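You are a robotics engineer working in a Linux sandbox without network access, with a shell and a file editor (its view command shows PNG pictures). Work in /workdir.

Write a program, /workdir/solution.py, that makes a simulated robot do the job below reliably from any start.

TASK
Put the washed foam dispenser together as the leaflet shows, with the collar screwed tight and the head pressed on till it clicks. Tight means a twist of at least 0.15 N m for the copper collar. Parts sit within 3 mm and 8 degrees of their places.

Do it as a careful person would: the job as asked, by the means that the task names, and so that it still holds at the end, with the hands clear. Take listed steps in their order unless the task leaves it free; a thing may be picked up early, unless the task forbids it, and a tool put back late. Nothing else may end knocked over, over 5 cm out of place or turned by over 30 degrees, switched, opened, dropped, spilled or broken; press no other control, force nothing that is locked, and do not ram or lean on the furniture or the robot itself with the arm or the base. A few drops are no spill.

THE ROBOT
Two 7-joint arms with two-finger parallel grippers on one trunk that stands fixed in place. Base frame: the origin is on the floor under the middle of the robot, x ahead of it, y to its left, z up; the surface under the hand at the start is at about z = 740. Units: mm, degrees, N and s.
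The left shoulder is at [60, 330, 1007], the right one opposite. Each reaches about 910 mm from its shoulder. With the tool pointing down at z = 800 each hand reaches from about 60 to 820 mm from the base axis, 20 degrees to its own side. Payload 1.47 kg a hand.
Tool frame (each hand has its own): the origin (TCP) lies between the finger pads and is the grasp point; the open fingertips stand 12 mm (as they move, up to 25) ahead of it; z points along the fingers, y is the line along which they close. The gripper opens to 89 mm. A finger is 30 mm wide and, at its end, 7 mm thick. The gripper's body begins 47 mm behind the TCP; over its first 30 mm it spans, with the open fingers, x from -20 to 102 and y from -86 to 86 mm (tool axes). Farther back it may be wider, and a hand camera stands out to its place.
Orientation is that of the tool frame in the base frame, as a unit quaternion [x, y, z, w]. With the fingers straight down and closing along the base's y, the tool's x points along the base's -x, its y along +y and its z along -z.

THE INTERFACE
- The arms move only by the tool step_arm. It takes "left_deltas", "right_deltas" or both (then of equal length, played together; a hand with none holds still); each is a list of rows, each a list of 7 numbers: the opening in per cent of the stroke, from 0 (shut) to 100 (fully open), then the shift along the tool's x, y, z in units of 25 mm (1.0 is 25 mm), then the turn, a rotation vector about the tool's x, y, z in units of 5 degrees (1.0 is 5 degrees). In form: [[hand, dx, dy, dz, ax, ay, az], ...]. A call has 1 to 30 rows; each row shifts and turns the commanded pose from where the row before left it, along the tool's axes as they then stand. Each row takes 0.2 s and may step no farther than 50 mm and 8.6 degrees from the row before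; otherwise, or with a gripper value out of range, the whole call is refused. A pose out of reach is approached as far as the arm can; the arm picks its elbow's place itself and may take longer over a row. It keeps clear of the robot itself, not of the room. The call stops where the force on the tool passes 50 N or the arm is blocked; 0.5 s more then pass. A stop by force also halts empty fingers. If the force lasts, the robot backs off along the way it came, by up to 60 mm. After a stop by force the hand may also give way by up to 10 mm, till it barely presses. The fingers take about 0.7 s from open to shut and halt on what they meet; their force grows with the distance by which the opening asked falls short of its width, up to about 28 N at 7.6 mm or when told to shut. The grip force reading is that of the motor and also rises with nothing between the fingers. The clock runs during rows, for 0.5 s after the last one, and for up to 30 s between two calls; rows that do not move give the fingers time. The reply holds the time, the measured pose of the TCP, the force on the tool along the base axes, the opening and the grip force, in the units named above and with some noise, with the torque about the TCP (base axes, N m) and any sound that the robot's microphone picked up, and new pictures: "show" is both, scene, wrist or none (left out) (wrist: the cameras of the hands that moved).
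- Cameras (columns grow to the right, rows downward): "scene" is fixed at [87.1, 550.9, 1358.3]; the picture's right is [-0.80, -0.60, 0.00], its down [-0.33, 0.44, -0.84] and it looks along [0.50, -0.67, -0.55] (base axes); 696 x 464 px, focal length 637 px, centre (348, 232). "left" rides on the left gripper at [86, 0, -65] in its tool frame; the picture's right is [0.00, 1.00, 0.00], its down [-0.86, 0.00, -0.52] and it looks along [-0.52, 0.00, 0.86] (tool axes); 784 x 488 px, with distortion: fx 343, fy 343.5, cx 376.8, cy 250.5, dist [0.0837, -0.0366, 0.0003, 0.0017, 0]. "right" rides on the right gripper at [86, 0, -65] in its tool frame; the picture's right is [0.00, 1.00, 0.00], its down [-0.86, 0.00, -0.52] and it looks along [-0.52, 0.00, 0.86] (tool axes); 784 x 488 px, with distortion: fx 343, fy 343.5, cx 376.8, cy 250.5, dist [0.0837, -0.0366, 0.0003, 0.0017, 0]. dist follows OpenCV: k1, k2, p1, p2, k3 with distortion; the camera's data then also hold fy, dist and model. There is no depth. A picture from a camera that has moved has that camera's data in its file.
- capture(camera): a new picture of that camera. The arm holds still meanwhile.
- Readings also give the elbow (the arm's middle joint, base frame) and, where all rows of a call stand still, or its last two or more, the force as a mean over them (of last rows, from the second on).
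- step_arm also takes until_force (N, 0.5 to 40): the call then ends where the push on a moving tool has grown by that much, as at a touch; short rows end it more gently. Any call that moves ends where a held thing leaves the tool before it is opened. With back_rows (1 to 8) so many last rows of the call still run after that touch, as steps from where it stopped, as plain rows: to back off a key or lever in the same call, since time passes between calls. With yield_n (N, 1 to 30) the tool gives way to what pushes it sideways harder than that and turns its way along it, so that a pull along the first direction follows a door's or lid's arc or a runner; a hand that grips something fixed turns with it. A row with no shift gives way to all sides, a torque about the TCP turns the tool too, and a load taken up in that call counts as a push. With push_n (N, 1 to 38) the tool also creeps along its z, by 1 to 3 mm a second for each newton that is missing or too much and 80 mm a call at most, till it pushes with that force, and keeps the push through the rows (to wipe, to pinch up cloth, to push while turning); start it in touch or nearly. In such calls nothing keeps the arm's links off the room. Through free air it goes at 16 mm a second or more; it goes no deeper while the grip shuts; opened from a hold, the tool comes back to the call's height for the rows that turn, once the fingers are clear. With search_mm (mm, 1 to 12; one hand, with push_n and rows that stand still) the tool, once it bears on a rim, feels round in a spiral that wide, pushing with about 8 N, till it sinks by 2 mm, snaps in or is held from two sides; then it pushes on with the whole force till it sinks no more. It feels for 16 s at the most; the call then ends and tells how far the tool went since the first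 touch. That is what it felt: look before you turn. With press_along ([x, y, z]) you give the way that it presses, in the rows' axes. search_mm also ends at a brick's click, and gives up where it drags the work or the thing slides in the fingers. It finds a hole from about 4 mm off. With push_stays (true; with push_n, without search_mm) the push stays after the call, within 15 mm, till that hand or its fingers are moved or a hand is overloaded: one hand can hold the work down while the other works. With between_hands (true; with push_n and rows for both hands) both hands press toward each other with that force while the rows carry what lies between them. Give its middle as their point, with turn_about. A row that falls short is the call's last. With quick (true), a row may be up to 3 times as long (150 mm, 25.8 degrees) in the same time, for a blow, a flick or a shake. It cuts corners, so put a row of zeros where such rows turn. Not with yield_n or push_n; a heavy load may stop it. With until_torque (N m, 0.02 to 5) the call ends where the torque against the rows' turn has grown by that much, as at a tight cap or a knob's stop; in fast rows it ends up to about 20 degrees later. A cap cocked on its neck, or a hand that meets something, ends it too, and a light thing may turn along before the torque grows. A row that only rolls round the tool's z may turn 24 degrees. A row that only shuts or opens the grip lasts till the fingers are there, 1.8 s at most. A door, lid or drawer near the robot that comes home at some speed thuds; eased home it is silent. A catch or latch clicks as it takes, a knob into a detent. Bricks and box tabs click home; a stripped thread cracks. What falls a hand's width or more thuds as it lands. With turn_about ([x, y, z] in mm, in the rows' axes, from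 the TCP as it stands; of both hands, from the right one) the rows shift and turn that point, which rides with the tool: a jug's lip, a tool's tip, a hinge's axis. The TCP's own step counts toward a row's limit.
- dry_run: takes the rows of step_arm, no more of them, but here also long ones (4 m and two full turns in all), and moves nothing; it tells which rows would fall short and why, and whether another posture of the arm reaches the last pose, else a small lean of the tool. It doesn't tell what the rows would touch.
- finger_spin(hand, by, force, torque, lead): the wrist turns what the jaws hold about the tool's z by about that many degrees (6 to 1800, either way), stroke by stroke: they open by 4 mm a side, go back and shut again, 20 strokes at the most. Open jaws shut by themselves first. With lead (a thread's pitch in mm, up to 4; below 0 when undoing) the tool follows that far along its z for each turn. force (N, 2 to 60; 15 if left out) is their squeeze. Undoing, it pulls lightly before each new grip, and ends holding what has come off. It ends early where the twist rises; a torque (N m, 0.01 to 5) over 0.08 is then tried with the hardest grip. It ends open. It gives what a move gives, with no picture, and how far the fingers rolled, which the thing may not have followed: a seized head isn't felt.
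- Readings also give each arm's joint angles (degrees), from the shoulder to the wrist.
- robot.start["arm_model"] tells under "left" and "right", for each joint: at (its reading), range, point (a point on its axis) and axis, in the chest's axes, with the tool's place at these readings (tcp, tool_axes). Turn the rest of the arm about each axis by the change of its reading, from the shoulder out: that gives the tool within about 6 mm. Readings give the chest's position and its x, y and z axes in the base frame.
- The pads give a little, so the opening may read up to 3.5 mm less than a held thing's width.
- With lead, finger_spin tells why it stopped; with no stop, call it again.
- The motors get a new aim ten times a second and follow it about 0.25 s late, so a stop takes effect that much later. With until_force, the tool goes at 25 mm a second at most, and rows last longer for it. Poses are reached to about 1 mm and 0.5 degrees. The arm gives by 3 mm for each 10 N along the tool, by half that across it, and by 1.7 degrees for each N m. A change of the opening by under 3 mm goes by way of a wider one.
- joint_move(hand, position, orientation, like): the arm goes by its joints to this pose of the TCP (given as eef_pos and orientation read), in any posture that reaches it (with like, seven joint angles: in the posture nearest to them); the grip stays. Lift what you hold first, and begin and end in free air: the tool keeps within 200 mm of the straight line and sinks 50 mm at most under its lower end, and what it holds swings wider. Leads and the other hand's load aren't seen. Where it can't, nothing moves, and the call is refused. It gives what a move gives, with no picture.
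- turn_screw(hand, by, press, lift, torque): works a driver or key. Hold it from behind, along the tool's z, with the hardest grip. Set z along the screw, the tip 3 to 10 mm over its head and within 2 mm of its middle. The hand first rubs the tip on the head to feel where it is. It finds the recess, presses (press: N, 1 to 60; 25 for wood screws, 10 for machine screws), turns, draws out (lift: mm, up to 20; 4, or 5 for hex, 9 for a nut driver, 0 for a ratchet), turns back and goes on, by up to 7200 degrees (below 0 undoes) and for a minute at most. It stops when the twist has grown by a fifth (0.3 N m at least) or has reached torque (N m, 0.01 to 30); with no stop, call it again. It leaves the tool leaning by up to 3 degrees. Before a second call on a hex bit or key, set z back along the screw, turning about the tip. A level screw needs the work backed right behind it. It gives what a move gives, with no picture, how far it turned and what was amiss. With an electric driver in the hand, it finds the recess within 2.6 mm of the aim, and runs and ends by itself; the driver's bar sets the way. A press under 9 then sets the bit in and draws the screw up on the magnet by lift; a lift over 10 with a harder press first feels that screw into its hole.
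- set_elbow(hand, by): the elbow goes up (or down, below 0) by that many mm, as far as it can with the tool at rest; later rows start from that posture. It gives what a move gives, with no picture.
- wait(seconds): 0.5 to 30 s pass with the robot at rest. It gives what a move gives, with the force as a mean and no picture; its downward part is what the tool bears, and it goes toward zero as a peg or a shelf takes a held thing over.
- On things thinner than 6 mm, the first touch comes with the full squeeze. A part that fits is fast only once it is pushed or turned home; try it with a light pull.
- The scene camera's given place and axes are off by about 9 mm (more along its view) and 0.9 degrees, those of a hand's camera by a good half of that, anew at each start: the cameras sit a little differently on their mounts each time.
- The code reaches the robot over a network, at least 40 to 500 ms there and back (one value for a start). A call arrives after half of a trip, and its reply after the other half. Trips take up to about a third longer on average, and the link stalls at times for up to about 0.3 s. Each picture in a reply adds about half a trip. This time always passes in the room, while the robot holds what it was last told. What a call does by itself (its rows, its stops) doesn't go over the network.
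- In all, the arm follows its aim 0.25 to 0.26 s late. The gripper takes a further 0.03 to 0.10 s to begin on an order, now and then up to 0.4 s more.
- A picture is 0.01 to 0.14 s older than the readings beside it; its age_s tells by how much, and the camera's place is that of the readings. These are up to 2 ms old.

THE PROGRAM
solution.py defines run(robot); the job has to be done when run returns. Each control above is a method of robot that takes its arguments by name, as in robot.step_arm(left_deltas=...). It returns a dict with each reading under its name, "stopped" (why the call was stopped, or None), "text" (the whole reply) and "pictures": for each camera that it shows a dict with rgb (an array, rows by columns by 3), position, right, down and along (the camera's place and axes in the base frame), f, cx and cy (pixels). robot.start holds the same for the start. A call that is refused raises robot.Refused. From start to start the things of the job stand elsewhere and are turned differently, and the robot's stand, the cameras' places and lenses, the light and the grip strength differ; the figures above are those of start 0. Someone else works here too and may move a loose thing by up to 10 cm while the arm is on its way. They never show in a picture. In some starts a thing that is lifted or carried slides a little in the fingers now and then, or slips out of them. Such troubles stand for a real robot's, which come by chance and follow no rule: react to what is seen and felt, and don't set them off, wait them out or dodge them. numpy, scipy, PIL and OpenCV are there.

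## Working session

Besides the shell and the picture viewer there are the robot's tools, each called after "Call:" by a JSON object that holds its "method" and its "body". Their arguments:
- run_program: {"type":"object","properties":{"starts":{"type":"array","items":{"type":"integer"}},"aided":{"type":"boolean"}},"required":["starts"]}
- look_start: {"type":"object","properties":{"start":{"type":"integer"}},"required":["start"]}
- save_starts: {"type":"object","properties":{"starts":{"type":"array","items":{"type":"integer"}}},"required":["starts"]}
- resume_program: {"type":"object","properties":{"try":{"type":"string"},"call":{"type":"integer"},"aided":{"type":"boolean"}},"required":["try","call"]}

Start 0 reads:
time_s: 0.0
left_eef_pos: [378.9, 98.7, 1092.8]
left_orientation: [0.0, 1.0, 0.0, 0.0]
left_ft_force: [-0.3, 0.5, 0.2]
left_torque: [0.01, -0.01, 0.0]
left_gripper_width: 88.5
left_grip_force: 0.1
left_joint angles: [38.8, -16.2, -2.4, 112.9, -0.7, 83.2, -143.4]
left_elbow: [36.4, 349.6, 1301.4]
right_eef_pos: [456.9, -301.5, 1045.3]
right_orientation: [0.0, 1.0, 0.0, 0.0]
right_ft_force: [-0.5, -0.1, 0.2]
right_torque: [-0.02, -0.03, 0.03]
right_gripper_width: 88.7
right_grip_force: 0.1
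right_joint angles: [64.5, -26.7, -49.3, 119.5, -20.3, 79.4, -157.7]
right_elbow: [52.9, -438.7, 1286.6]
chest position: [-0.1, 0.1, 1007.0]
chest axes: [[1.0, 0.0004, 0.0], [-0.0004, 1.0, 0.0], [0.0, 0.0, 1.0]]
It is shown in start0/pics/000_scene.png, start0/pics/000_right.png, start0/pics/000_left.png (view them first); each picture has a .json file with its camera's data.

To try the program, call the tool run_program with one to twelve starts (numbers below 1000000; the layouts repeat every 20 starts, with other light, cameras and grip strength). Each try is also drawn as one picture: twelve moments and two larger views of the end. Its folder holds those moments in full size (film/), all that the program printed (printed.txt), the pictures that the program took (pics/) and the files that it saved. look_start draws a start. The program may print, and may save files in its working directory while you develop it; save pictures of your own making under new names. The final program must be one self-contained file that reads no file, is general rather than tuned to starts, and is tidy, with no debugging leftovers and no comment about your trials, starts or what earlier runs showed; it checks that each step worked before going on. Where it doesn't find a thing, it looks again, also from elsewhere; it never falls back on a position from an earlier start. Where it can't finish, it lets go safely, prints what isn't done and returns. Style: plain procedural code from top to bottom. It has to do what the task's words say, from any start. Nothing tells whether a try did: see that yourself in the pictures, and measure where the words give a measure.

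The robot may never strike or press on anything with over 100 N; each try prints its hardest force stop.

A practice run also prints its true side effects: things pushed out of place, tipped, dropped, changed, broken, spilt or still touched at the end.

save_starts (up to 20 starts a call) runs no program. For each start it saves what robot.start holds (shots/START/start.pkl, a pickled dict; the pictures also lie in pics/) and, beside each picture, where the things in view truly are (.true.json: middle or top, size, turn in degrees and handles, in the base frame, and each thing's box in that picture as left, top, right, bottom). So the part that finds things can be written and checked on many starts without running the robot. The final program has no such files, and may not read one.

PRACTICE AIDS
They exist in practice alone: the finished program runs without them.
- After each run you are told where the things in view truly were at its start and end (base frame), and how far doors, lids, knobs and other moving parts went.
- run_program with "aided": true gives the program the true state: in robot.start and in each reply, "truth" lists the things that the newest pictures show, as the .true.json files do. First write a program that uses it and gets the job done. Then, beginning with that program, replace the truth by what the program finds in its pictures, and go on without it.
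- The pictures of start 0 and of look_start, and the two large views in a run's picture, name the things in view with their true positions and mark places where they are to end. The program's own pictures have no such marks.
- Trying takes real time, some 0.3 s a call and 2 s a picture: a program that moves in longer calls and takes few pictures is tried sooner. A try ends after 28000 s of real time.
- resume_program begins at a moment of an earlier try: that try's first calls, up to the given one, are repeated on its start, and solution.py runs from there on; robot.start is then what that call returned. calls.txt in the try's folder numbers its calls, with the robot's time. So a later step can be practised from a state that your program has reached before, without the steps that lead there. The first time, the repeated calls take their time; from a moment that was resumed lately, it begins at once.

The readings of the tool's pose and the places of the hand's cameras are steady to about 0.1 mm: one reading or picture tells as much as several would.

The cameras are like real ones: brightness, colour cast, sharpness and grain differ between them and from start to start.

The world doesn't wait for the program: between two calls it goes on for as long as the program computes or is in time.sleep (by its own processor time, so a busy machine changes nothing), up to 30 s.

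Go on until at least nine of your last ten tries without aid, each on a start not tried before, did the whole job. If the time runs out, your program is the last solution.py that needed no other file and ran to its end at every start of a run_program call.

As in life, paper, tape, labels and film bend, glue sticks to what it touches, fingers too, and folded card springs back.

```bash
cd /workdir; ls -laR . | head -50; cat start0/pics/*.json; nproc; free -g; python3 -V; pip list 2>/dev/null
```

```text
.:
total 16
drwxr-xr-x  4 agent agent 4096 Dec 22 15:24 .
drwxr-xr-x 22 root  root  4096 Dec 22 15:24 ..
drwxr-xr-x  2 agent agent 4096 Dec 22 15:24 pics
drwxr-xr-x  3 agent agent 4096 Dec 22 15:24 start0

./pics:
total 8
drwxr-xr-x 2 agent agent 4096 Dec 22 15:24 .
drwxr-xr-x 4 agent agent 4096 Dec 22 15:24 ..

./start0:
total 12
drwxr-xr-x 3 agent agent 4096 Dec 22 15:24 .
drwxr-xr-x 4 agent agent 4096 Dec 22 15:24 ..
drwxr-xr-x 2 agent agent 4096 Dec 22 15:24 pics

./start0/pics:
total 1300
drwxr-xr-x 2 agent agent   4096 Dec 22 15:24 .
drwxr-xr-x 3 agent agent   4096 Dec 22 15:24 ..
-rw-r--r-- 1 agent agent    267 Jan  1  1970 000_left.json
-rw-r--r-- 1 agent agent 439906 Jan  1  1970 000_left.png
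-rw-r--r-- 1 agent agent    273 Jan  1  1970 000_right.json
-rw-r--r-- 1 agent agent 447637 Jan  1  1970 000_right.png
-rw-r--r-- 1 agent agent    195 Jan  1  1970 000_scene.json
-rw-r--r-- 1 agent agent 417273 Jan  1  1970 000_scene.png
{"position": [292.9, 99.2, 1158.5], "right": [-0.0003, 1.0, 0.0005], "down": [0.8551, 0.0, 0.5185], "along": [0.5185, 0.0007, -0.8551], "f": 343.0, "cx": 376.8, "cy": 250.5, "fy": 343.5, "dist": [0.0837, -0.0366, 0.0003, 0.0017, 0], "model": "radial", "age_s": 0.036}{"position": [370.6, -301.2, 1109.9], "right": [-0.0002, 1.0, 0.0005], "down": [0.8551, -0.0001, 0.5185], "along": [0.5185, 0.0006, -0.8551], "f": 343.0, "cx": 376.8, "cy": 250.5, "fy": 343.5, "dist": [0.0837, -0.0366, 0.0003, 0.0017, 0], "model": "radial", "age_s": 0.025}{"position": [87.1, 550.9, 1358.3], "right": [-0.8026, -0.5965, 0.0], "down": [-0.3265, 0.4392, -0.837], "along": [0.4993, -0.6717, -0.5472], "f": 637.4, "cx": 348.0, "cy": 232.0, "age_s": 0.032}2
               total        used        free      shared  buff/cache   available
Mem:               3           0           3           0           0           3
Swap:              0           0           0
Python 3.13.15
```

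View /workdir/start0/pics/000_scene.png

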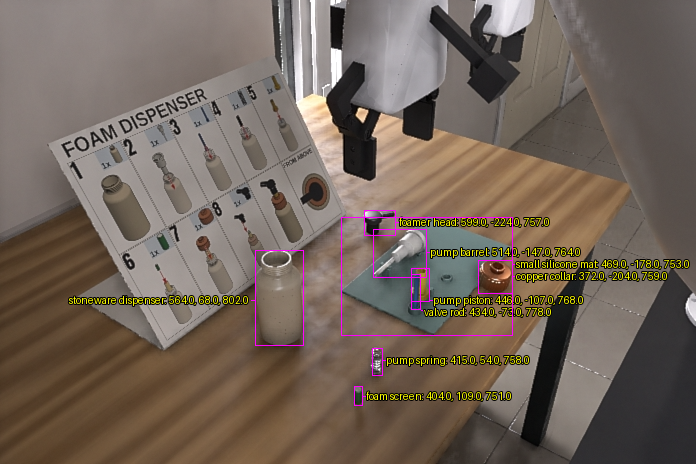

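View /workdir/start0/pics/000_right.png

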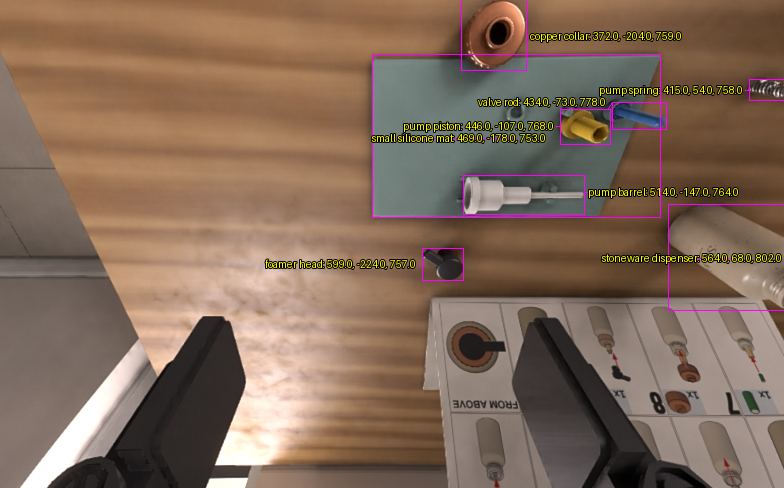

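View /workdir/start0/pics/000_left.png

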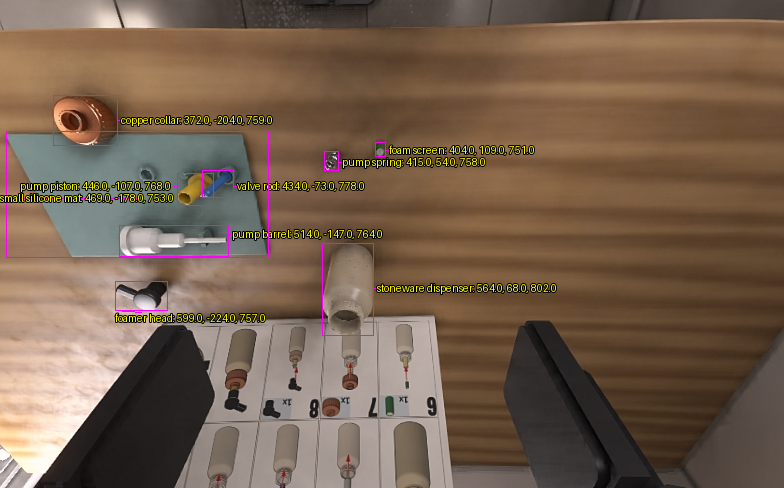

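Call:
{"method": "save_starts", "body": {"starts": [0,1,2,3,4,5,6,7,8,9,10,11,12,13,14,15,16,17,18,19]}}

```text
shots/0: start.pkl, pics/000_scene.true.json, pics/000_right.true.json, pics/000_left.true.json
shots/1: start.pkl, pics/000_scene.true.json, pics/000_right.true.json, pics/000_left.true.json
shots/2: start.pkl, pics/000_scene.true.json, pics/000_right.true.json, pics/000_left.true.json
shots/3: start.pkl, pics/000_scene.true.json, pics/000_right.true.json, pics/000_left.true.json
shots/4: start.pkl, pics/000_scene.true.json, pics/000_right.true.json, pics/000_left.true.json
shots/5: start.pkl, pics/000_scene.true.json, pics/000_right.true.json, pics/000_left.true.json
shots/6: start.pkl, pics/000_scene.true.json, pics/000_right.true.json, pics/000_left.true.json
shots/7: start.pkl, pics/000_scene.true.json, pics/000_right.true.json, pics/000_left.true.json
shots/8: start.pkl, pics/000_scene.true.json, pics/000_right.true.json, pics/000_left.true.json
shots/9: start.pkl, pics/000_scene.true.json, pics/000_right.true.json, pics/000_left.true.json
shots/10: start.pkl, pics/000_scene.true.json, pics/000_right.true.json, pics/000_left.true.json
shots/11: start.pkl, pics/000_scene.true.json, pics/000_right.true.json, pics/000_left.true.json
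shots/12: start.pkl, pics/000_scene.true.json, pics/000_right.true.json, pics/000_left.true.json
shots/13: start.pkl, pics/000_scene.true.json, pics/000_right.true.json, pics/000_left.true.json
shots/14: start.pkl, pics/000_scene.true.json, pics/000_right.true.json, pics/000_left.true.json
shots/15: start.pkl, pics/000_scene.true.json, pics/000_right.true.json, pics/000_left.true.json
shots/16: start.pkl, pics/000_scene.true.json, pics/000_right.true.json, pics/000_left.true.json
shots/17: start.pkl, pics/000_scene.true.json, pics/000_right.true.json, pics/000_left.true.json
shots/18: start.pkl, pics/000_scene.true.json, pics/000_right.true.json, pics/000_left.true.json
shots/19: start.pkl, pics/000_scene.true.json, pics/000_right.true.json, pics/000_left.true.json
```

```bash
cd /workdir; ls -R shots | head -40; cat shots/0/pics/*scene.true.json; python3 -c "
import cv2, scipy, numpy, PIL; print(cv2.__version__, scipy.__version__, numpy.__version__, PIL.__version__)"; python3 -c "import matplotlib"; python3 -c "import torch"; python3 -c "import sklearn"; which gcc g++ cc
```

```text
shots:
0
1
10
11
12
13
14
15
16
17
18
19
2
3
4
5
6
7
8
9

shots/0:
pics
start.pkl

shots/0/pics:
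000_left.json
000_left.png
000_left.true.json
000_right.json
000_right.png
000_right.true.json
000_scene.json
000_scene.png
000_scene.true.json

shots/1:
pics
start.pkl
{"time_s": 0.0, "things": [{"name": "stoneware dispenser", "centre": [564.0, 68.0, 802.0], "size": [60.0, 60.0, 125.0], "yaw": 21.0, "tilt": 0, "foot_top_z": [740.0, 865.0], "box": [255, 250, 303, 345]}, {"name": "pump barrel", "centre": [514.0, -147.0, 764.0], "size": [38.0, 38.0, 118.0], "yaw": 90.0, "tilt": 90, "foot_top_z": [745.0, 784.0], "box": [373, 229, 426, 277]}, {"name": "valve rod", "centre": [434.0, -73.0, 778.0], "size": [12.0, 12.0, 66.0], "yaw": -90.0, "tilt": 0, "foot_top_z": [745.0, 811.0], "box": [411, 274, 420, 309]}, {"name": "pump spring", "centre": [415.0, 54.0, 758.0], "size": [12.0, 12.0, 36.0], "yaw": -1.0, "tilt": 0, "foot_top_z": [740.0, 776.0], "box": [372, 348, 382, 375]}, {"name": "pump piston", "centre": [446.0, -107.0, 768.0], "size": [26.0, 26.0, 47.0], "yaw": -2.0, "tilt": 0, "foot_top_z": [745.0, 792.0], "box": [411, 268, 429, 301]}, {"name": "foam screen", "centre": [404.0, 109.0, 751.0], "size": [11.0, 11.0, 22.0], "yaw": -174.0, "tilt": 0, "foot_top_z": [740.0, 762.0], "box": [354, 386, 362, 405]}, {"name": "copper collar", "centre": [372.0, -204.0, 759.0], "size": [47.0, 47.0, 33.0], "yaw": 50.0, "tilt": 7, "foot_top_z": [739.0, 780.0], "box": [478, 260, 512, 293]}, {"name": "foamer head", "centre": [599.0, -224.0, 757.0], "size": [54.0, 32.0, 34.0], "yaw": 54.0, "tilt": 0, "foot_top_z": [740.0, 774.0], "box": [364, 210, 395, 235]}, {"name": "small silicone mat", "centre": [469.0, -178.0, 753.0], "size": [260.0, 160.0, 26.0], "yaw": -90.0, "tilt": 0, "foot_top_z": [740.0, 766.0], "box": [341, 217, 512, 335]}]}4.12.0 1.16.1 2.3.5 12.3.0Traceback (most recent call last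):
  File "<string>", line 1, in <module>
    import matplotlib
ModuleNotFoundError: No module named 'matplotlib'
Traceback (most recent call last):
  File "<string>", line 1, in <module>
    import torch
ModuleNotFoundError: No module named 'torch'
Traceback (most recent call last):
  File "<string>", line 1, in <module>
    import sklearn
ModuleNotFoundError: No module named 'sklearn'
which: no gcc in (/usr/local/sbin:/usr/local/bin:/usr/sbin:/usr/bin:/sbin:/bin)
which: no g++ in (/usr/local/sbin:/usr/local/bin:/usr/sbin:/usr/bin:/sbin:/bin)
which: no cc in (/usr/local/sbin:/usr/local/bin:/usr/sbin:/usr/bin:/sbin:/bin)
```

```bash
cd /workdir; mkdir -p dev v; cat > dev/summ.py <<'E'
import json,pickle,numpy as np
for s in range(20):
    T={}
    for c in ['scene','left','right']:
        for t in json.load(open(f'shots/{s}/pics/000_{c}.true.json'))['things']:
            T.setdefault(t['name'],t).setdefault('cams',[]).append(c[0])
    st=pickle.load(open(f'shots/{s}/start.pkl','rb'))
    print('==',s,st['left_eef_pos'],st['right_eef_pos'],st['chest position'], st['pictures']['scene']['position'])
    for n,t in T.items(): print('   ',n,[int(v) for v in t['centre']],[int(v) for v in t['size']],int(t['yaw']),t['tilt'],[int(v) for v in t['foot_top_z']],''.join(t['cams']))
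E
python3 dev/summ.py; python3 -c "
import pickle
st=pickle.load(open('shots/0/start.pkl','rb'))
for k,v in st.items():
    if k!='pictures': print(k,v)
print({k:v for k,v in st['pictures']['left'].items() if k!='rgb'})
"
python3 -c "
import cv2,numpy as np
for k in range(0,20,6):
    ims=[cv2.imread(f'shots/{min(s,19)}/pics/000_scene.png') for s in range(k,k+6)]
    cv2.imwrite(f'v/sc{k}.png',np.vstack([np.hstack(ims[i:i+2]) for i in (0,2,4)]))
im=cv2.imread('shots/0/pics/000_scene.png')[50:360,40:360]
cv2.imwrite('v/leaf.png',cv2.resize(im,None,fx=4,fy=4,interpolation=cv2.INTER_CUBIC))
"
```

```text
== 0 [378.9, 98.7, 1092.8] [456.9, -301.5, 1045.3] [-0.1, 0.1, 1007.0] [  87.1  550.9 1358.3]
    stoneware dispenser [564, 68, 802] [60, 60, 125] 21 0 [740, 865] slr
    pump barrel [514, -147, 764] [38, 38, 118] 90 90 [745, 784] slr
    valve rod [434, -73, 778] [12, 12, 66] -90 0 [745, 811] slr
    pump spring [415, 54, 758] [12, 12, 36] -1 0 [740, 776] slr
    pump piston [446, -107, 768] [26, 26, 47] -2 0 [745, 792] slr
    foam screen [404, 109, 751] [11, 11, 22] -174 0 [740, 762] slr
    copper collar [372, -204, 759] [47, 47, 33] 50 7 [739, 780] slr
    foamer head [599, -224, 757] [54, 32, 34] 54 0 [740, 774] slr
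    small silicone mat [469, -178, 753] [260, 160, 26] -90 0 [740, 766] slr
== 1 [305.0, 646.6, 1047.4] [439.6, -144.6, 1037.2] [-0.1, -0.0, 1007.1] [ 100.7  706.5 1654.7]
    stoneware dispenser [442, 207, 802] [60, 60, 125] 70 0 [740, 865] slr
    pump barrel [473, 13, 764] [38, 38, 118] 90 90 [745, 784] slr
    valve rod [393, 87, 778] [12, 12, 66] -90 0 [745, 811] slr
    pump spring [503, 274, 758] [12, 12, 36] -11 0 [740, 776] slr
    pump piston [577, 0, 763] [26, 26, 47] 29 0 [740, 787] slr
    foam screen [353, -67, 756] [11, 11, 22] 23 0 [745, 767] slr
    copper collar [588, -103, 756] [47, 47, 33] 31 0 [740, 773] slr
    foamer head [395, -209, 757] [54, 32, 34] -34 0 [740, 774] slr
    small silicone mat [428, -18, 753] [260, 160, 26] -90 0 [740, 766] slr
== 2 [421.9, 327.4, 1049.8] [390.4, -29.4, 1089.7] [0.1, 0.0, 1007.1] [  58.2  701.1 1382.7]
    stoneware dispenser [466, 134, 802] [60, 60, 125] -154 0 [740, 865] slr
    pump barrel [442, -41, 764] [38, 38, 118] 90 90 [745, 784] slr
    valve rod [363, 34, 778] [12, 12, 66] -91 0 [745, 811] slr
    pump spring [402, -1, 763] [12, 12, 36] -172 0 [745, 781] slr
    pump piston [348, 204, 763] [26, 26, 47] 23 0 [740, 787] slr
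    foam screen [501, -77, 751] [11, 11, 22] -106 0 [740, 762] slr
    copper collar [301, 108, 756] [47, 47, 33] -101 0 [740, 773] slr
    foamer head [272, -15, 757] [54, 32, 34] -69 0 [740, 774] slr
    small silicone mat [397, -72, 753] [260, 160, 26] -91 0 [740, 766] slr
    foam dispenser leaflet [668, 72, 873] [420, 193, 265] -104 0 [740, 1005] slr
== 3 [386.7, 254.7, 1117.4] [450.7, -104.9, 1046.7] [0.1, 0.1, 1007.1] [  99.8  447.1 1614.3]
    stoneware dispenser [493, 93, 802] [60, 60, 125] 126 0 [740, 865] slr
    pump barrel [435, -89, 764] [38, 38, 118] 90 90 [745, 784] slr
    valve rod [355, -15, 778] [12, 12, 66] -90 0 [745, 811] slr
    pump spring [365, 204, 758] [12, 12, 36] -7 0 [740, 776] slr
    pump piston [349, 157, 763] [26, 26, 47] -62 0 [740, 787] slr
    foam screen [353, -329, 751] [11, 11, 22] 151 0 [740, 762] slr
    copper collar [307, -151, 761] [47, 47, 33] 180 12 [740, 782] slr
    foamer head [457, -308, 757] [54, 32, 34] 24 0 [740, 774] slr
    small silicone mat [390, -120, 753] [260, 160, 26] -90 0 [740, 766] slr
    foam dispenser leaflet [664, 93, 873] [420, 193, 265] -92 0 [740, 1005] slr
== 4 [349.9, 175.7, 1101.4] [363.2, -146.8, 1110.1] [0.1, -0.1, 1007.2] [ 120.8 -713.3 1434.1]
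    stoneware dispenser [576, 154, 802] [60, 60, 125] 80 0 [740, 865] slr
    pump barrel [545, -87, 764] [38, 38, 118] 91 90 [745, 784] slr
    valve rod [464, -14, 778] [12, 12, 66] -89 0 [745, 811] slr
    pump spring [635, -63, 758] [12, 12, 36] -45 0 [740, 776] slr
    pump piston [379, -121, 763] [26, 26, 47] 157 0 [740, 787] slr
    foam screen [388, 15, 751] [11, 11, 22] 105 0 [740, 762] slr
    copper collar [361, -214, 756] [47, 47, 33] -15 0 [740, 773] slr
    foamer head [456, -304, 757] [54, 32, 34] 41 0 [740, 774] slr
    small silicone mat [501, -119, 753] [260, 160, 26] -89 0 [740, 766] slr
== 5 [411.3, 212.5, 1097.5] [444.4, -129.8, 1036.3] [0.3, 0.0, 1006.9] [ -60.9 -272.  1608.2]
    stoneware dispenser [485, 259, 802] [60, 60, 125] 164 0 [740, 865] slr
    pump barrel [419, 13, 764] [38, 38, 118] 92 90 [745, 784] slr
    valve rod [337, 85, 778] [12, 12, 66] -88 0 [745, 811] slr
    pump spring [493, 98, 758] [12, 12, 36] -83 0 [740, 776] slr
    pump piston [520, -118, 763] [26, 26, 47] -105 0 [740, 787] slr
    foam screen [435, 124, 745] [11, 11, 22] 13 90 [738, 753] slr
    copper collar [406, -170, 759] [47, 47, 33] 104 7 [740, 779] slr
    foamer head [347, 191, 757] [54, 32, 34] 166 0 [740, 774] slr
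    small silicone mat [375, -19, 753] [260, 160, 26] -88 0 [740, 766] slr
    foam dispenser leaflet [669, 248, 873] [420, 193, 265] -91 0 [740, 1005] slr
== 6 [342.3, 190.4, 1129.1] [427.7, -177.0, 1036.6] [0.0, 0.0, 1007.0] [  39.7 -333.1 1579.2]
    stoneware dispenser [414, 168, 802] [60, 60, 125] -83 0 [740, 865] slr
    pump barrel [493, -43, 764] [38, 38, 118] 97 90 [745, 784] slr
    valve rod [405, 21, 778] [12, 12, 66] -83 0 [745, 811] slr
    pump spring [537, 161, 758] [12, 12, 36] 63 0 [740, 776] slr
    pump piston [533, 46, 766] [26, 26, 47] 96 14 [740, 792] slr
    foam screen [612, -173, 751] [11, 11, 22] 47 0 [740, 762] slr
    copper collar [484, -165, 761] [47, 47, 33] -95 0 [745, 778] slr
    foamer head [375, 91, 757] [54, 32, 34] -177 0 [740, 774] slr
    small silicone mat [452, -79, 753] [260, 160, 26] -83 0 [740, 766] slr
== 7 [377.4, 267.3, 1110.1] [380.1, -94.6, 1131.1] [0.1, -0.0, 1007.1] [ -10.8 -818.5 1496.6]
    stoneware dispenser [518, 192, 802] [60, 60, 125] -44 0 [740, 865] slr
    pump barrel [548, 8, 764] [38, 38, 118] 91 90 [745, 784] slr
    valve rod [467, 81, 778] [12, 12, 66] -89 0 [745, 811] slr
    pump spring [464, 267, 758] [12, 12, 36] 163 0 [740, 776] slr
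    pump piston [624, 136, 763] [26, 26, 47] -165 0 [740, 787] slr
    foam screen [610, -86, 751] [11, 11, 22] 9 0 [740, 762] slr
    copper collar [519, -166, 760] [47, 47, 33] 159 9 [739, 781] slr
    foamer head [390, 208, 757] [54, 32, 34] 57 0 [740, 774] slr
    small silicone mat [503, -24, 753] [260, 160, 26] -89 0 [740, 766] slr
== 8 [346.9, 181.6, 1104.4] [432.1, -166.3, 1055.1] [-0.0, 0.0, 1007.0] [ 302.7  472.2 1530.9]
    stoneware dispenser [508, 194, 802] [60, 60, 125] 115 0 [740, 865] slr
    pump barrel [532, -97, 764] [38, 38, 118] 88 90 [745, 784] slr
    valve rod [455, -19, 778] [12, 12, 66] -92 0 [745, 811] slr
    pump spring [625, -67, 758] [12, 12, 36] -118 0 [740, 776] slr
    pump piston [515, 64, 763] [26, 26, 47] -98 0 [740, 787] slr
    foam screen [484, 115, 751] [11, 11, 22] -44 0 [740, 762] slr
    copper collar [614, -160, 756] [47, 47, 33] -97 0 [740, 773] slr
    foamer head [504, -328, 757] [54, 32, 34] -171 0 [740, 774] slr
    small silicone mat [486, -126, 753] [260, 160, 26] -92 0 [740, 766] slr
    foam dispenser leaflet [756, 20, 873] [420, 193, 265] -92 0 [740, 1005] slr
== 9 [346.1, 307.6, 1117.0] [462.8, -5.0, 1025.0] [-0.0, -0.0, 1007.2] [ -40.4  608.4 1427. ]
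    stoneware dispenser [508, 378, 802] [60, 60, 125] -30 0 [740, 865] slr
    pump barrel [535, 61, 764] [38, 38, 118] 90 90 [745, 784] slr
    valve rod [455, 135, 778] [12, 12, 66] -90 0 [745, 811] slr
    pump spring [411, 88, 763] [12, 12, 36] -56 0 [745, 781] slr
    pump piston [601, 42, 763] [26, 26, 47] 64 0 [740, 787] slr
    foam screen [538, -179, 751] [11, 11, 22] 90 0 [740, 762] slr
    copper collar [395, 142, 760] [47, 47, 33] 3 8 [740, 779] slr
    foamer head [381, 11, 752] [54, 32, 34] 51 79 [726, 777] slr
    small silicone mat [490, 30, 753] [260, 160, 26] -90 0 [740, 766] slr
    foam dispenser leaflet [747, 129, 873] [420, 193, 265] -86 0 [740, 1005] slr
== 10 [493.0, 384.8, 1044.3] [462.2, -22.7, 1071.3] [0.0, 0.1, 1006.9] [ 190.6  356.6 1729.6]
    stoneware dispenser [555, 315, 802] [60, 60, 125] 30 0 [740, 865] slr
    pump barrel [535, 61, 764] [38, 38, 118] 91 90 [745, 784] slr
    valve rod [455, 135, 778] [12, 12, 66] -90 0 [745, 811] slr
    pump spring [417, 117, 763] [12, 12, 36] 16 0 [745, 781] slr
    pump piston [636, -88, 763] [26, 26, 47] -108 0 [740, 787] slr
    foam screen [493, -12, 756] [11, 11, 22] -158 0 [745, 767] slr
    copper collar [356, 51, 756] [47, 47, 33] -46 0 [740, 773] slr
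    foamer head [497, 200, 757] [54, 32, 34] 66 0 [740, 774] slr
    small silicone mat [490, 30, 753] [260, 160, 26] -90 0 [740, 766] slr
    foam dispenser leaflet [742, 165, 873] [420, 193, 265] -84 0 [740, 1005] slr
== 11 [362.7, 147.5, 1086.9] [405.9, -222.3, 1028.4] [-0.2, -0.0, 1007.0] [ 290.3  621.2 1357.5]
    stoneware dispenser [561, 162, 802] [60, 60, 125] 129 0 [740, 865] slr
    pump barrel [535, -39, 764] [38, 38, 118] 91 90 [745, 784] slr
    valve rod [455, 35, 778] [12, 12, 66] -90 0 [745, 811] slr
    pump spring [374, -187, 758] [12, 12, 36] 145 0 [740, 776] slr
    pump piston [454, -267, 763] [26, 26, 47] -178 0 [740, 787] slr
    foam screen [488, 208, 751] [11, 11, 22] 97 0 [740, 762] slr
    copper collar [573, -279, 756] [47, 47, 33] -147 0 [740, 773] slr
    foamer head [345, -97, 757] [54, 32, 34] -91 0 [740, 774] slr
    small silicone mat [490, -70, 753] [260, 160, 26] -90 0 [740, 766] slr
== 12 [467.7, 438.1, 1028.9] [490.6, -38.0, 1027.1] [0.1, 0.0, 1007.0] [ -76.6  699.5 1444.8]
    stoneware dispenser [382, 274, 802] [60, 60, 125] -122 0 [740, 865] slr
    pump barrel [435, 11, 764] [38, 38, 118] 91 90 [745, 784] slr
    valve rod [355, 85, 778] [12, 12, 66] -90 0 [745, 811] slr
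    pump spring [501, -30, 758] [12, 12, 36] 10 0 [740, 776] slr
    pump piston [505, 53, 763] [26, 26, 47] -9 0 [740, 787] slr
    foam screen [507, 147, 751] [11, 11, 22] 47 0 [740, 762] slr
    foamer head [531, -106, 757] [54, 32, 34] 48 0 [740, 774] slr
    small silicone mat [390, -20, 753] [260, 160, 26] -90 0 [740, 766] slr
    foam dispenser leaflet [653, 176, 873] [420, 193, 265] -87 0 [740, 1005] slr
== 13 [389.8, 249.5, 1078.0] [373.6, -117.5, 1099.8] [-0.0, 0.2, 1007.3] [ 149.6   97.3 1764.3]
    stoneware dispenser [504, 173, 802] [60, 60, 125] 8 0 [740, 865] slr
    pump barrel [435, -39, 764] [38, 38, 118] 90 90 [745, 784] slr
    valve rod [355, 35, 778] [12, 12, 66] -90 0 [745, 811] slr
    pump spring [444, -254, 758] [12, 12, 36] -150 0 [740, 776] slr
    pump piston [271, -175, 763] [26, 26, 47] 45 0 [740, 787] slr
    foam screen [477, -16, 751] [11, 11, 22] -172 0 [740, 762] slr
    copper collar [459, 71, 759] [47, 47, 33] -174 8 [739, 780] slr
    foamer head [482, -193, 757] [54, 32, 34] -19 0 [740, 774] slr
    small silicone mat [390, -70, 753] [260, 160, 26] -90 0 [740, 766] slr
    foam dispenser leaflet [659, 88, 873] [420, 193, 265] -90 0 [740, 1005] slr
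== 14 [411.3, 269.4, 1037.1] [388.3, -51.4, 1125.2] [-0.0, 0.1, 1007.0] [ 306.8 -793.3 1680. ]
    stoneware dispenser [469, 249, 802] [60, 60, 125] -103 0 [740, 865] slr
    pump barrel [585, -39, 764] [38, 38, 118] 91 90 [745, 784] slr
    valve rod [505, 35, 778] [12, 12, 66] -90 0 [745, 811] slr
    pump spring [540, -68, 763] [12, 12, 36] -127 0 [745, 781] slr
    pump piston [454, 167, 763] [26, 26, 47] 28 0 [740, 787] slr
    foam screen [594, 51, 756] [11, 11, 22] -165 0 [745, 767] slr
    copper collar [416, -59, 756] [47, 47, 33] -117 0 [740, 773] slr
    foamer head [454, 94, 757] [54, 32, 34] 127 0 [740, 774] slr
    small silicone mat [540, -70, 753] [260, 160, 26] -90 0 [740, 766] slr
    foam dispenser leaflet [799, 186, 873] [420, 193, 265] -72 0 [740, 1005] slr
== 15 [387.7, 510.1, 1076.6] [459.5, 55.4, 1031.3] [0.0, -0.0, 1006.8] [ -50.6  744.4 1503.7]
    stoneware dispenser [380, 300, 802] [60, 60, 125] 22 0 [740, 865] slr
    pump barrel [535, 61, 764] [38, 38, 118] 90 90 [745, 784] slr
    valve rod [455, 135, 778] [12, 12, 66] -90 0 [745, 811] slr
    pump spring [483, 100, 763] [12, 12, 36] -131 0 [745, 781] slr
    pump piston [534, 290, 763] [26, 26, 47] 19 0 [740, 787] slr
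    foam screen [396, 1, 745] [11, 11, 22] 90 90 [738, 753] slr
    copper collar [343, -53, 756] [47, 47, 33] 72 0 [740, 773] slr
    foamer head [629, -87, 757] [54, 32, 34] 78 0 [740, 774] slr
    small silicone mat [490, 30, 753] [260, 160, 26] -90 0 [740, 766] slr
    foam dispenser leaflet [742, 192, 873] [420, 193, 265] -88 0 [740, 1005] slr
== 16 [366.4, 138.4, 1097.1] [348.6, -178.0, 1131.0] [0.1, -0.1, 1006.9] [ 269.3  628.2 1496.6]
    stoneware dispenser [408, 133, 802] [60, 60, 125] -71 0 [740, 865] slr
    pump barrel [535, -39, 764] [38, 38, 118] 91 90 [745, 784] slr
    valve rod [455, 35, 778] [12, 12, 66] -90 0 [745, 811] slr
    pump spring [583, 29, 758] [12, 12, 36] -36 0 [740, 776] slr
    pump piston [353, -126, 763] [26, 26, 47] 147 0 [740, 787] slr
    foam screen [562, 191, 751] [11, 11, 22] 116 0 [740, 762] slr
    copper collar [390, -277, 756] [47, 47, 33] -116 0 [740, 773] slr
    foamer head [607, -31, 757] [54, 32, 34] 30 0 [740, 774] slr
    small silicone mat [490, -70, 753] [260, 160, 26] -90 0 [740, 766] slr
== 17 [388.5, 482.0, 1071.4] [462.4, 14.8, 1040.7] [-0.1, -0.1, 1006.9] [ 192.9 -573.6 1388.7]
    stoneware dispenser [302, 241, 802] [60, 60, 125] -123 0 [740, 865] slr
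    pump barrel [435, 11, 764] [38, 38, 118] 91 90 [745, 784] slr
    valve rod [355, 85, 778] [12, 12, 66] -90 0 [745, 811] slr
    pump spring [261, 67, 758] [12, 12, 36] 151 0 [740, 776] slr
    pump piston [397, 245, 763] [26, 26, 47] 36 0 [740, 787] slr
    foam screen [388, -56, 756] [11, 11, 22] 125 0 [745, 767] slr
    copper collar [240, -21, 756] [47, 47, 33] 169 0 [740, 773] slr
    foamer head [541, -84, 757] [54, 32, 34] -150 0 [740, 774] slr
    small silicone mat [390, -20, 753] [260, 160, 26] -90 0 [740, 766] slr
    foam dispenser leaflet [641, 269, 873] [420, 193, 265] -75 0 [740, 1005] slr
== 18 [400.6, 231.6, 1047.2] [371.0, -125.7, 1083.0] [-0.1, -0.0, 1007.0] [ 330.4  683.2 1474.6]
    stoneware dispenser [631, 211, 802] [60, 60, 125] -59 0 [740, 865] slr
    pump barrel [585, 11, 764] [38, 38, 118] 91 90 [745, 784] slr
    valve rod [505, 85, 778] [12, 12, 66] -90 0 [745, 811] slr
    pump spring [470, 186, 758] [12, 12, 36] -160 0 [740, 776] slr
    pump piston [404, 7, 763] [26, 26, 47] -154 0 [740, 787] slr
    foam screen [420, 47, 751] [11, 11, 22] 103 0 [740, 762] slr
    copper collar [420, -134, 756] [47, 47, 33] 59 0 [740, 773] slr
    foamer head [660, -84, 757] [54, 32, 34] -64 0 [740, 774] slr
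    small silicone mat [540, -20, 753] [260, 160, 26] -90 0 [740, 766] slr
== 19 [385.4, 256.6, 1082.6] [385.2, -70.7, 1129.8] [-0.0, -0.0, 1006.9] [ -66.4 -216.7 1418.9]
    stoneware dispenser [604, 181, 802] [60, 60, 125] -93 0 [740, 865] slr
    pump barrel [585, 11, 764] [38, 38, 118] 91 90 [745, 784] slr
    valve rod [505, 85, 778] [12, 12, 66] -90 0 [745, 811] slr
    pump spring [486, 166, 758] [12, 12, 36] -167 0 [740, 776] slr
    pump piston [536, 149, 763] [26, 26, 47] -89 0 [740, 787] slr
    foam screen [464, -47, 756] [11, 11, 22] -86 0 [745, 767] slr
    copper collar [677, -87, 756] [47, 47, 33] -84 0 [740, 773] slr
    foamer head [407, -6, 757] [54, 32, 34] 48 0 [740, 774] slr
    small silicone mat [540, -20, 753] [260, 160, 26] -90 0 [740, 766] slr
stopped None
text time_s: 0.0
left_eef_pos: [378.9, 98.7, 1092.8]
left_orientation: [0.0, 1.0, 0.0, 0.0]
left_ft_force: [-0.3, 0.5, 0.2]
left_torque: [0.01, -0.01, 0.0]
left_gripper_width: 88.5
left_grip_force: 0.1
left_joint angles: [38.8, -16.2, -2.4, 112.9, -0.7, 83.2, -143.4]
left_elbow: [36.4, 349.6, 1301.4]
right_eef_pos: [456.9, -301.5, 1045.3]
right_orientation: [0.0, 1.0, 0.0, 0.0]
right_ft_force: [-0.5, -0.1, 0.2]
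right_torque: [-0.02, -0.03, 0.03]
right_gripper_width: 88.7
right_grip_force: 0.1
right_joint angles: [64.5, -26.7, -49.3, 119.5, -20.3, 79.4, -157.7]
right_elbow: [52.9, -438.7, 1286.6]
chest position: [-0.1, 0.1, 1007.0]
chest axes: [[1.0, 0.0004, 0.0], [-0.0004, 1.0, 0.0], [0.0, 0.0, 1.0]]
time_s 0.0
left_eef_pos [378.9, 98.7, 1092.8]
left_orientation [0.0, 1.0, 0.0, 0.0]
left_ft_force [-0.3, 0.5, 0.2]
left_torque [0.01, -0.01, 0.0]
left_gripper_width 88.5
left_grip_force 0.1
left_joint angles [38.8, -16.2, -2.4, 112.9, -0.7, 83.2, -143.4]
left_elbow [36.4, 349.6, 1301.4]
right_eef_pos [456.9, -301.5, 1045.3]
right_orientation [0.0, 1.0, 0.0, 0.0]
right_ft_force [-0.5, -0.1, 0.2]
right_torque [-0.02, -0.03, 0.03]
right_gripper_width 88.7
right_grip_force 0.1
right_joint angles [64.5, -26.7, -49.3, 119.5, -20.3, 79.4, -157.7]
right_elbow [52.9, -438.7, 1286.6]
chest position [-0.1, 0.1, 1007.0]
chest axes [[1.0, 0.0004, 0.0], [-0.0004, 1.0, 0.0], [0.0, 0.0, 1.0]]
arm_model {'left': {'at': [38.82, -16.19, -2.4, 112.94, -0.67, 83.24, -143.39], 'range': [[-175.0, 175.0], [-116.0, 118.0], [-175.0, 175.0], [-3.0, 181.0], [-175.0, 175.0], [-95.0, 178.0], [-175.0, 175.0]], 'point': [[60.0, 330.0, 0.0], [60.0, 330.0, 0.0], [-3.7, 381.2, 281.4], [37.0, 351.3, 296.0], [318.0, 143.9, 332.6], [318.0, 143.9, 332.6], [379.0, 98.6, 235.6]], 'axis': [[0.0, 0.0, -1.0], [0.6268, 0.7792, 0.0], [0.2172, -0.1748, -0.9603], [0.5949, 0.8037, -0.0117], [-0.7974, 0.5919, 0.1178], [0.596, 0.803, 0.0], [0.0001, 0.0, 1.0]], 'slides': [False, False, False, False, False, False, False], 'tcp': [379.0, 98.6, 85.8], 'tool_axes': [[-1.0, -0.0004, 0.0001], [-0.0004, 1.0, 0.0], [-0.0001, 0.0, -1.0]]}, 'right': {'at': [64.48, -26.75, -49.32, 119.52, -20.32, 79.35, -157.72], 'range': [[-175.0, 175.0], [-116.0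, 118.0], [-175.0, 175.0], [-3.0, 181.0], [-175.0, 175.0], [-95.0, 178.0], [-175.0, 175.0]], 'point': [[60.0, -330.0, 0.0], [60.0, -330.0, 0.0], [3.2, -449.0, 261.6], [52.3, -438.6, 277.1], [386.3, -330.6, 285.2], [386.3, -330.6, 285.2], [456.7, -301.8, 188.2]], 'axis': [[0.0, 0.0, 1.0], [-0.9024, 0.4308, 0.0], [-0.1939, -0.4061, 0.893], [-0.2965, 0.892, 0.3413], [0.9093, 0.373, -0.1848], [-0.3795, 0.9252, 0.0], [0.0, 0.0, -1.0]], 'slides': [False, False, False, False, False, False, False], 'tcp': [456.7, -301.8, 38.4], 'tool_axes': [[-1.0, -0.0003, 0.0], [-0.0003, 1.0, 0.0], [0.0, 0.0, -1.0]]}}
{'position': array([ 292.9,   99.2, 1158.5]), 'right': array([-3.e-04,  1.e+00,  5.e-04]), 'down': array([0.8551, 0.    , 0.5185]), 'along': array([ 5.185e-01,  7.000e-04, -8.551e-01]), 'f': 343.0, 'cx': 376.8, 'cy': 250.5, 'fy': 343.5, 'dist': array([ 0.0837, -0.0366,  0.0003,  0.0017,  0.    ]), 'model': 'radial', 'age_s': 0.036}
```

View /workdir/v/leaf.png

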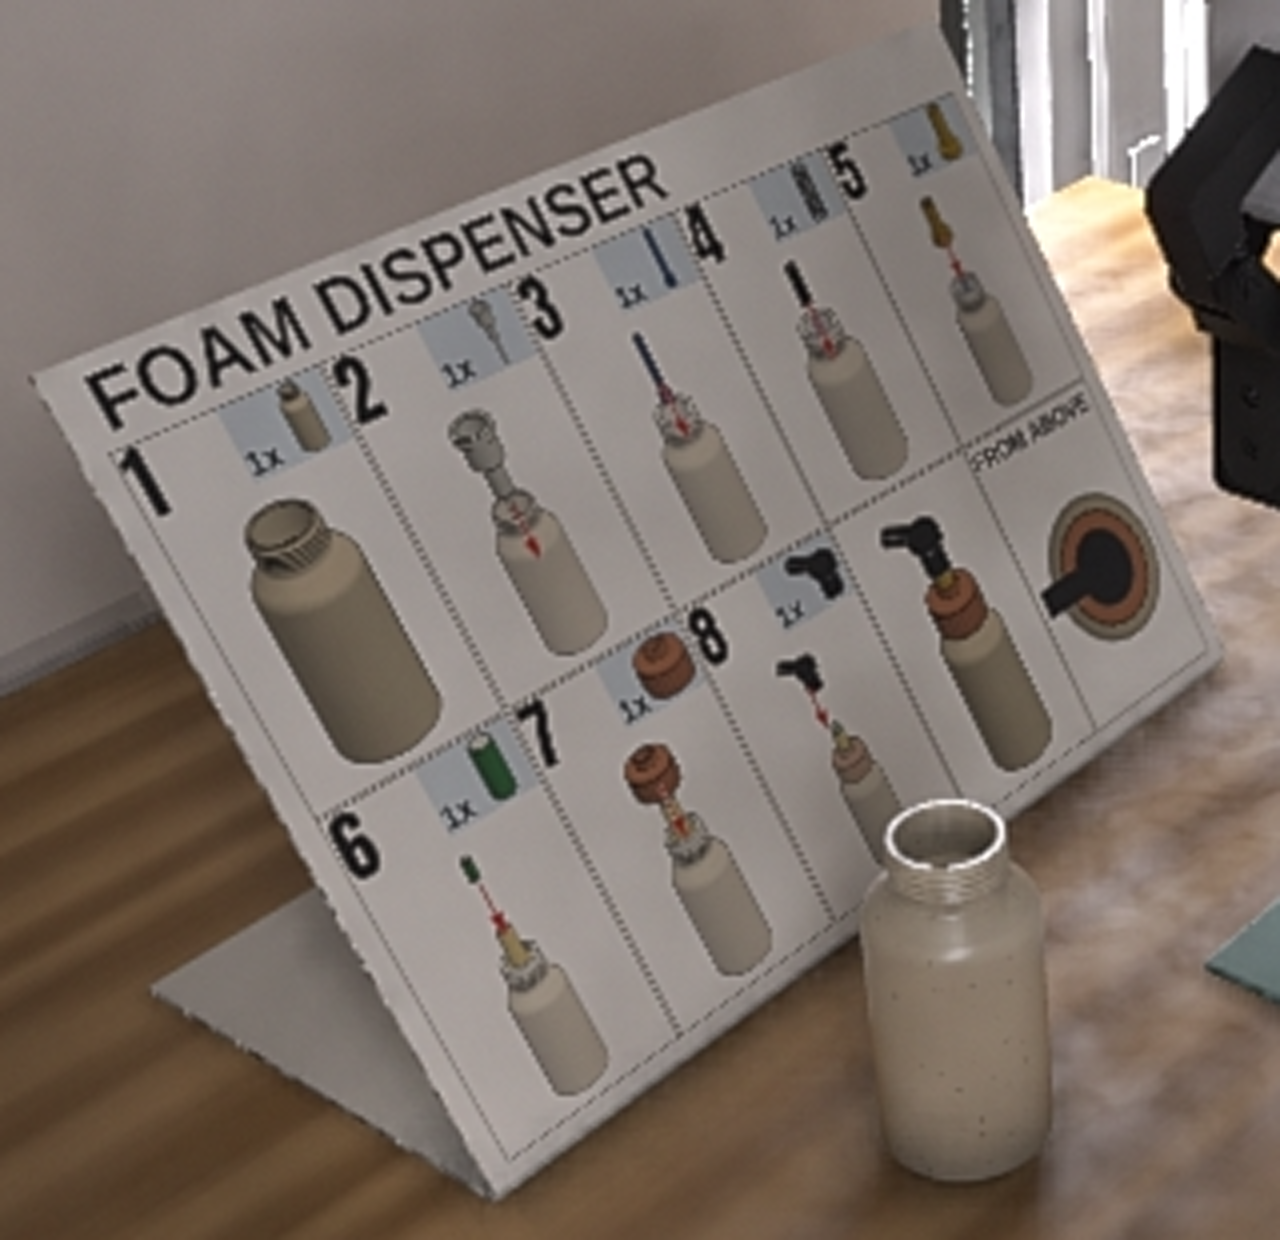

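View /workdir/v/sc0.png

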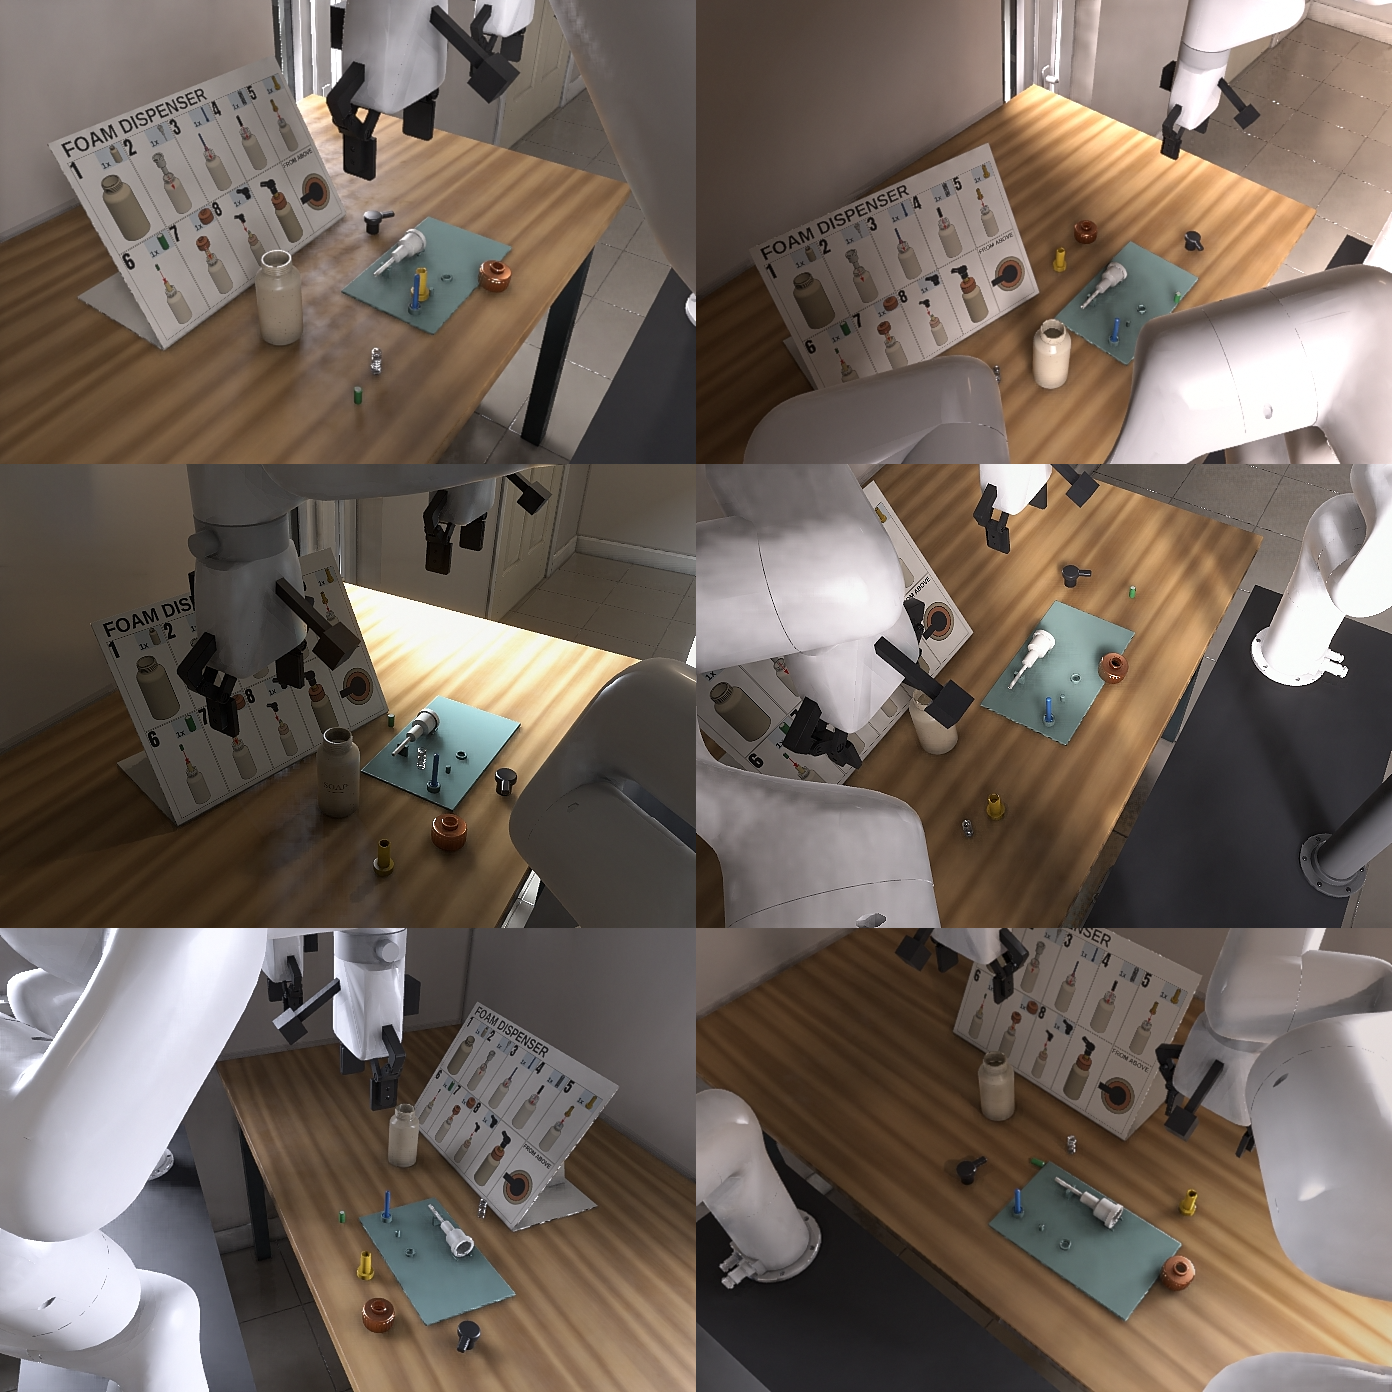

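```bash
cd /workdir; cat > dev/base0.py <<'E'
import numpy as np, cv2, pickle, json
from scipy.spatial.transform import Rotation as Rot
S = {}
def note(r):
    S['r'] = r
    return r
def pose(h):
    r = S['r']
    return np.array(r[h+'_eef_pos'], float), Rot.from_quat(r[h+'_orientation']).as_matrix()
def rz(a): return Rot.from_euler('z', a, degrees=True).as_matrix()
def ry(a): return Rot.from_euler('y', a, degrees=True).as_matrix()
def rx(a): return Rot.from_euler('x', a, degrees=True).as_matrix()
DOWN = np.diag([-1., 1, -1])
def rows_to(p0, R0, p1, R1, g, step=45, turn=8):
    rv = Rot.from_matrix(R0.T @ R1).as_rotvec()
    n = int(max(1, np.ceil(np.linalg.norm(p1-p0)/step), np.ceil(np.degrees(np.linalg.norm(rv))/turn)))
    rows = []
    for i in range(n):
        R = R0 @ Rot.from_rotvec(rv*i/n).as_matrix()
        rows.append([g] + list(R.T @ (p1-p0)/n/25) + list(np.degrees(rv)/n/5))
    return [[float(v) for v in r] for r in rows]
G = {'left': 100, 'right': 100}
def move(robot, h, p, R=None, g=None, step=45, turn=8, still=0, **kw):
    p0, R0 = pose(h)
    if R is None: R = R0
    if g is not None: G[h] = g
    rows = rows_to(p0, R0, np.array(p, float), R, G[h], step, turn) + [[G[h],0,0,0,0,0,0]]*still
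    while rows:
        k = dict(kw)
        if len(rows) > 30: k.pop('show', None)
        r = note(robot.step_arm(**{h+'_deltas': rows[:30]}, **k))
        rows = rows[30:]
        if r['stopped']: break
    p1, R1 = pose(h)
    print('move', h, np.round(p,1), 'err', np.round(p1-p, 2), np.round(np.degrees(Rot.from_matrix(R1@R.T).as_rotvec()), 2), 'F', r[h+'_ft_force'], 'w', r[h+'_gripper_width'], r[h+'_grip_force'], 't', r['time_s'], r['stopped'], r[h+'_joint angles'])
    return r
CAM = np.array([86., 0, -65]); ALONG = np.array([-.5185, 0, .8551])
def view_pose(target, R, dist):
    return np.array(target) - R @ (CAM + ALONG*dist)
def truth(r):
    t = r['truth']
    if isinstance(t, dict): t = t.get('things', t)
    return {x['name']: x for x in t}
E
cat dev/base0.py > solution.py; cat >> solution.py <<'E'
def run(robot):
    note(robot.start)
    print(robot.start['truth'])
    T = truth(robot.start)
    move(robot, 'left', [350, 400, 1100])
    h = 'right'
    for name in ['pump barrel','valve rod','pump piston','copper collar','foamer head','pump spring','foam screen']:
        c = np.array(T[name]['centre'])
        for tilt, d in ((31,170), (-20,165)):
            R = DOWN @ ry(tilt)
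            p = view_pose(c, R, d)
            if p[2] < 850: p = view_pose(c, R, d + (850-p[2])/-(R@ALONG)[2])
            r = move(robot, h, p, R, still=2, show='wrist')
    print(r['text'])
    print({k: v for k, v in r.items() if k not in ('text','pictures')})
    move(robot, h, [400, 0, 1000], DOWN)
    c = np.array(T['stoneware dispenser']['centre']); c[2] = 865
    for tilt in (31, -20):
        R = DOWN @ ry(tilt)
        move(robot, h, view_pose(c, R, 170), R, still=2, show='wrist')
    R = DOWN @ ry(-30)
    for y in (150, 0):
        move(robot, h, [640, y, 960], R, still=2, show='wrist')
    print(robot.dry_run(right_deltas=[[100,0,0,-8,0,0,0],[100,-20,0,0,0,0,0]]))
E
```

```text
(no output)
```

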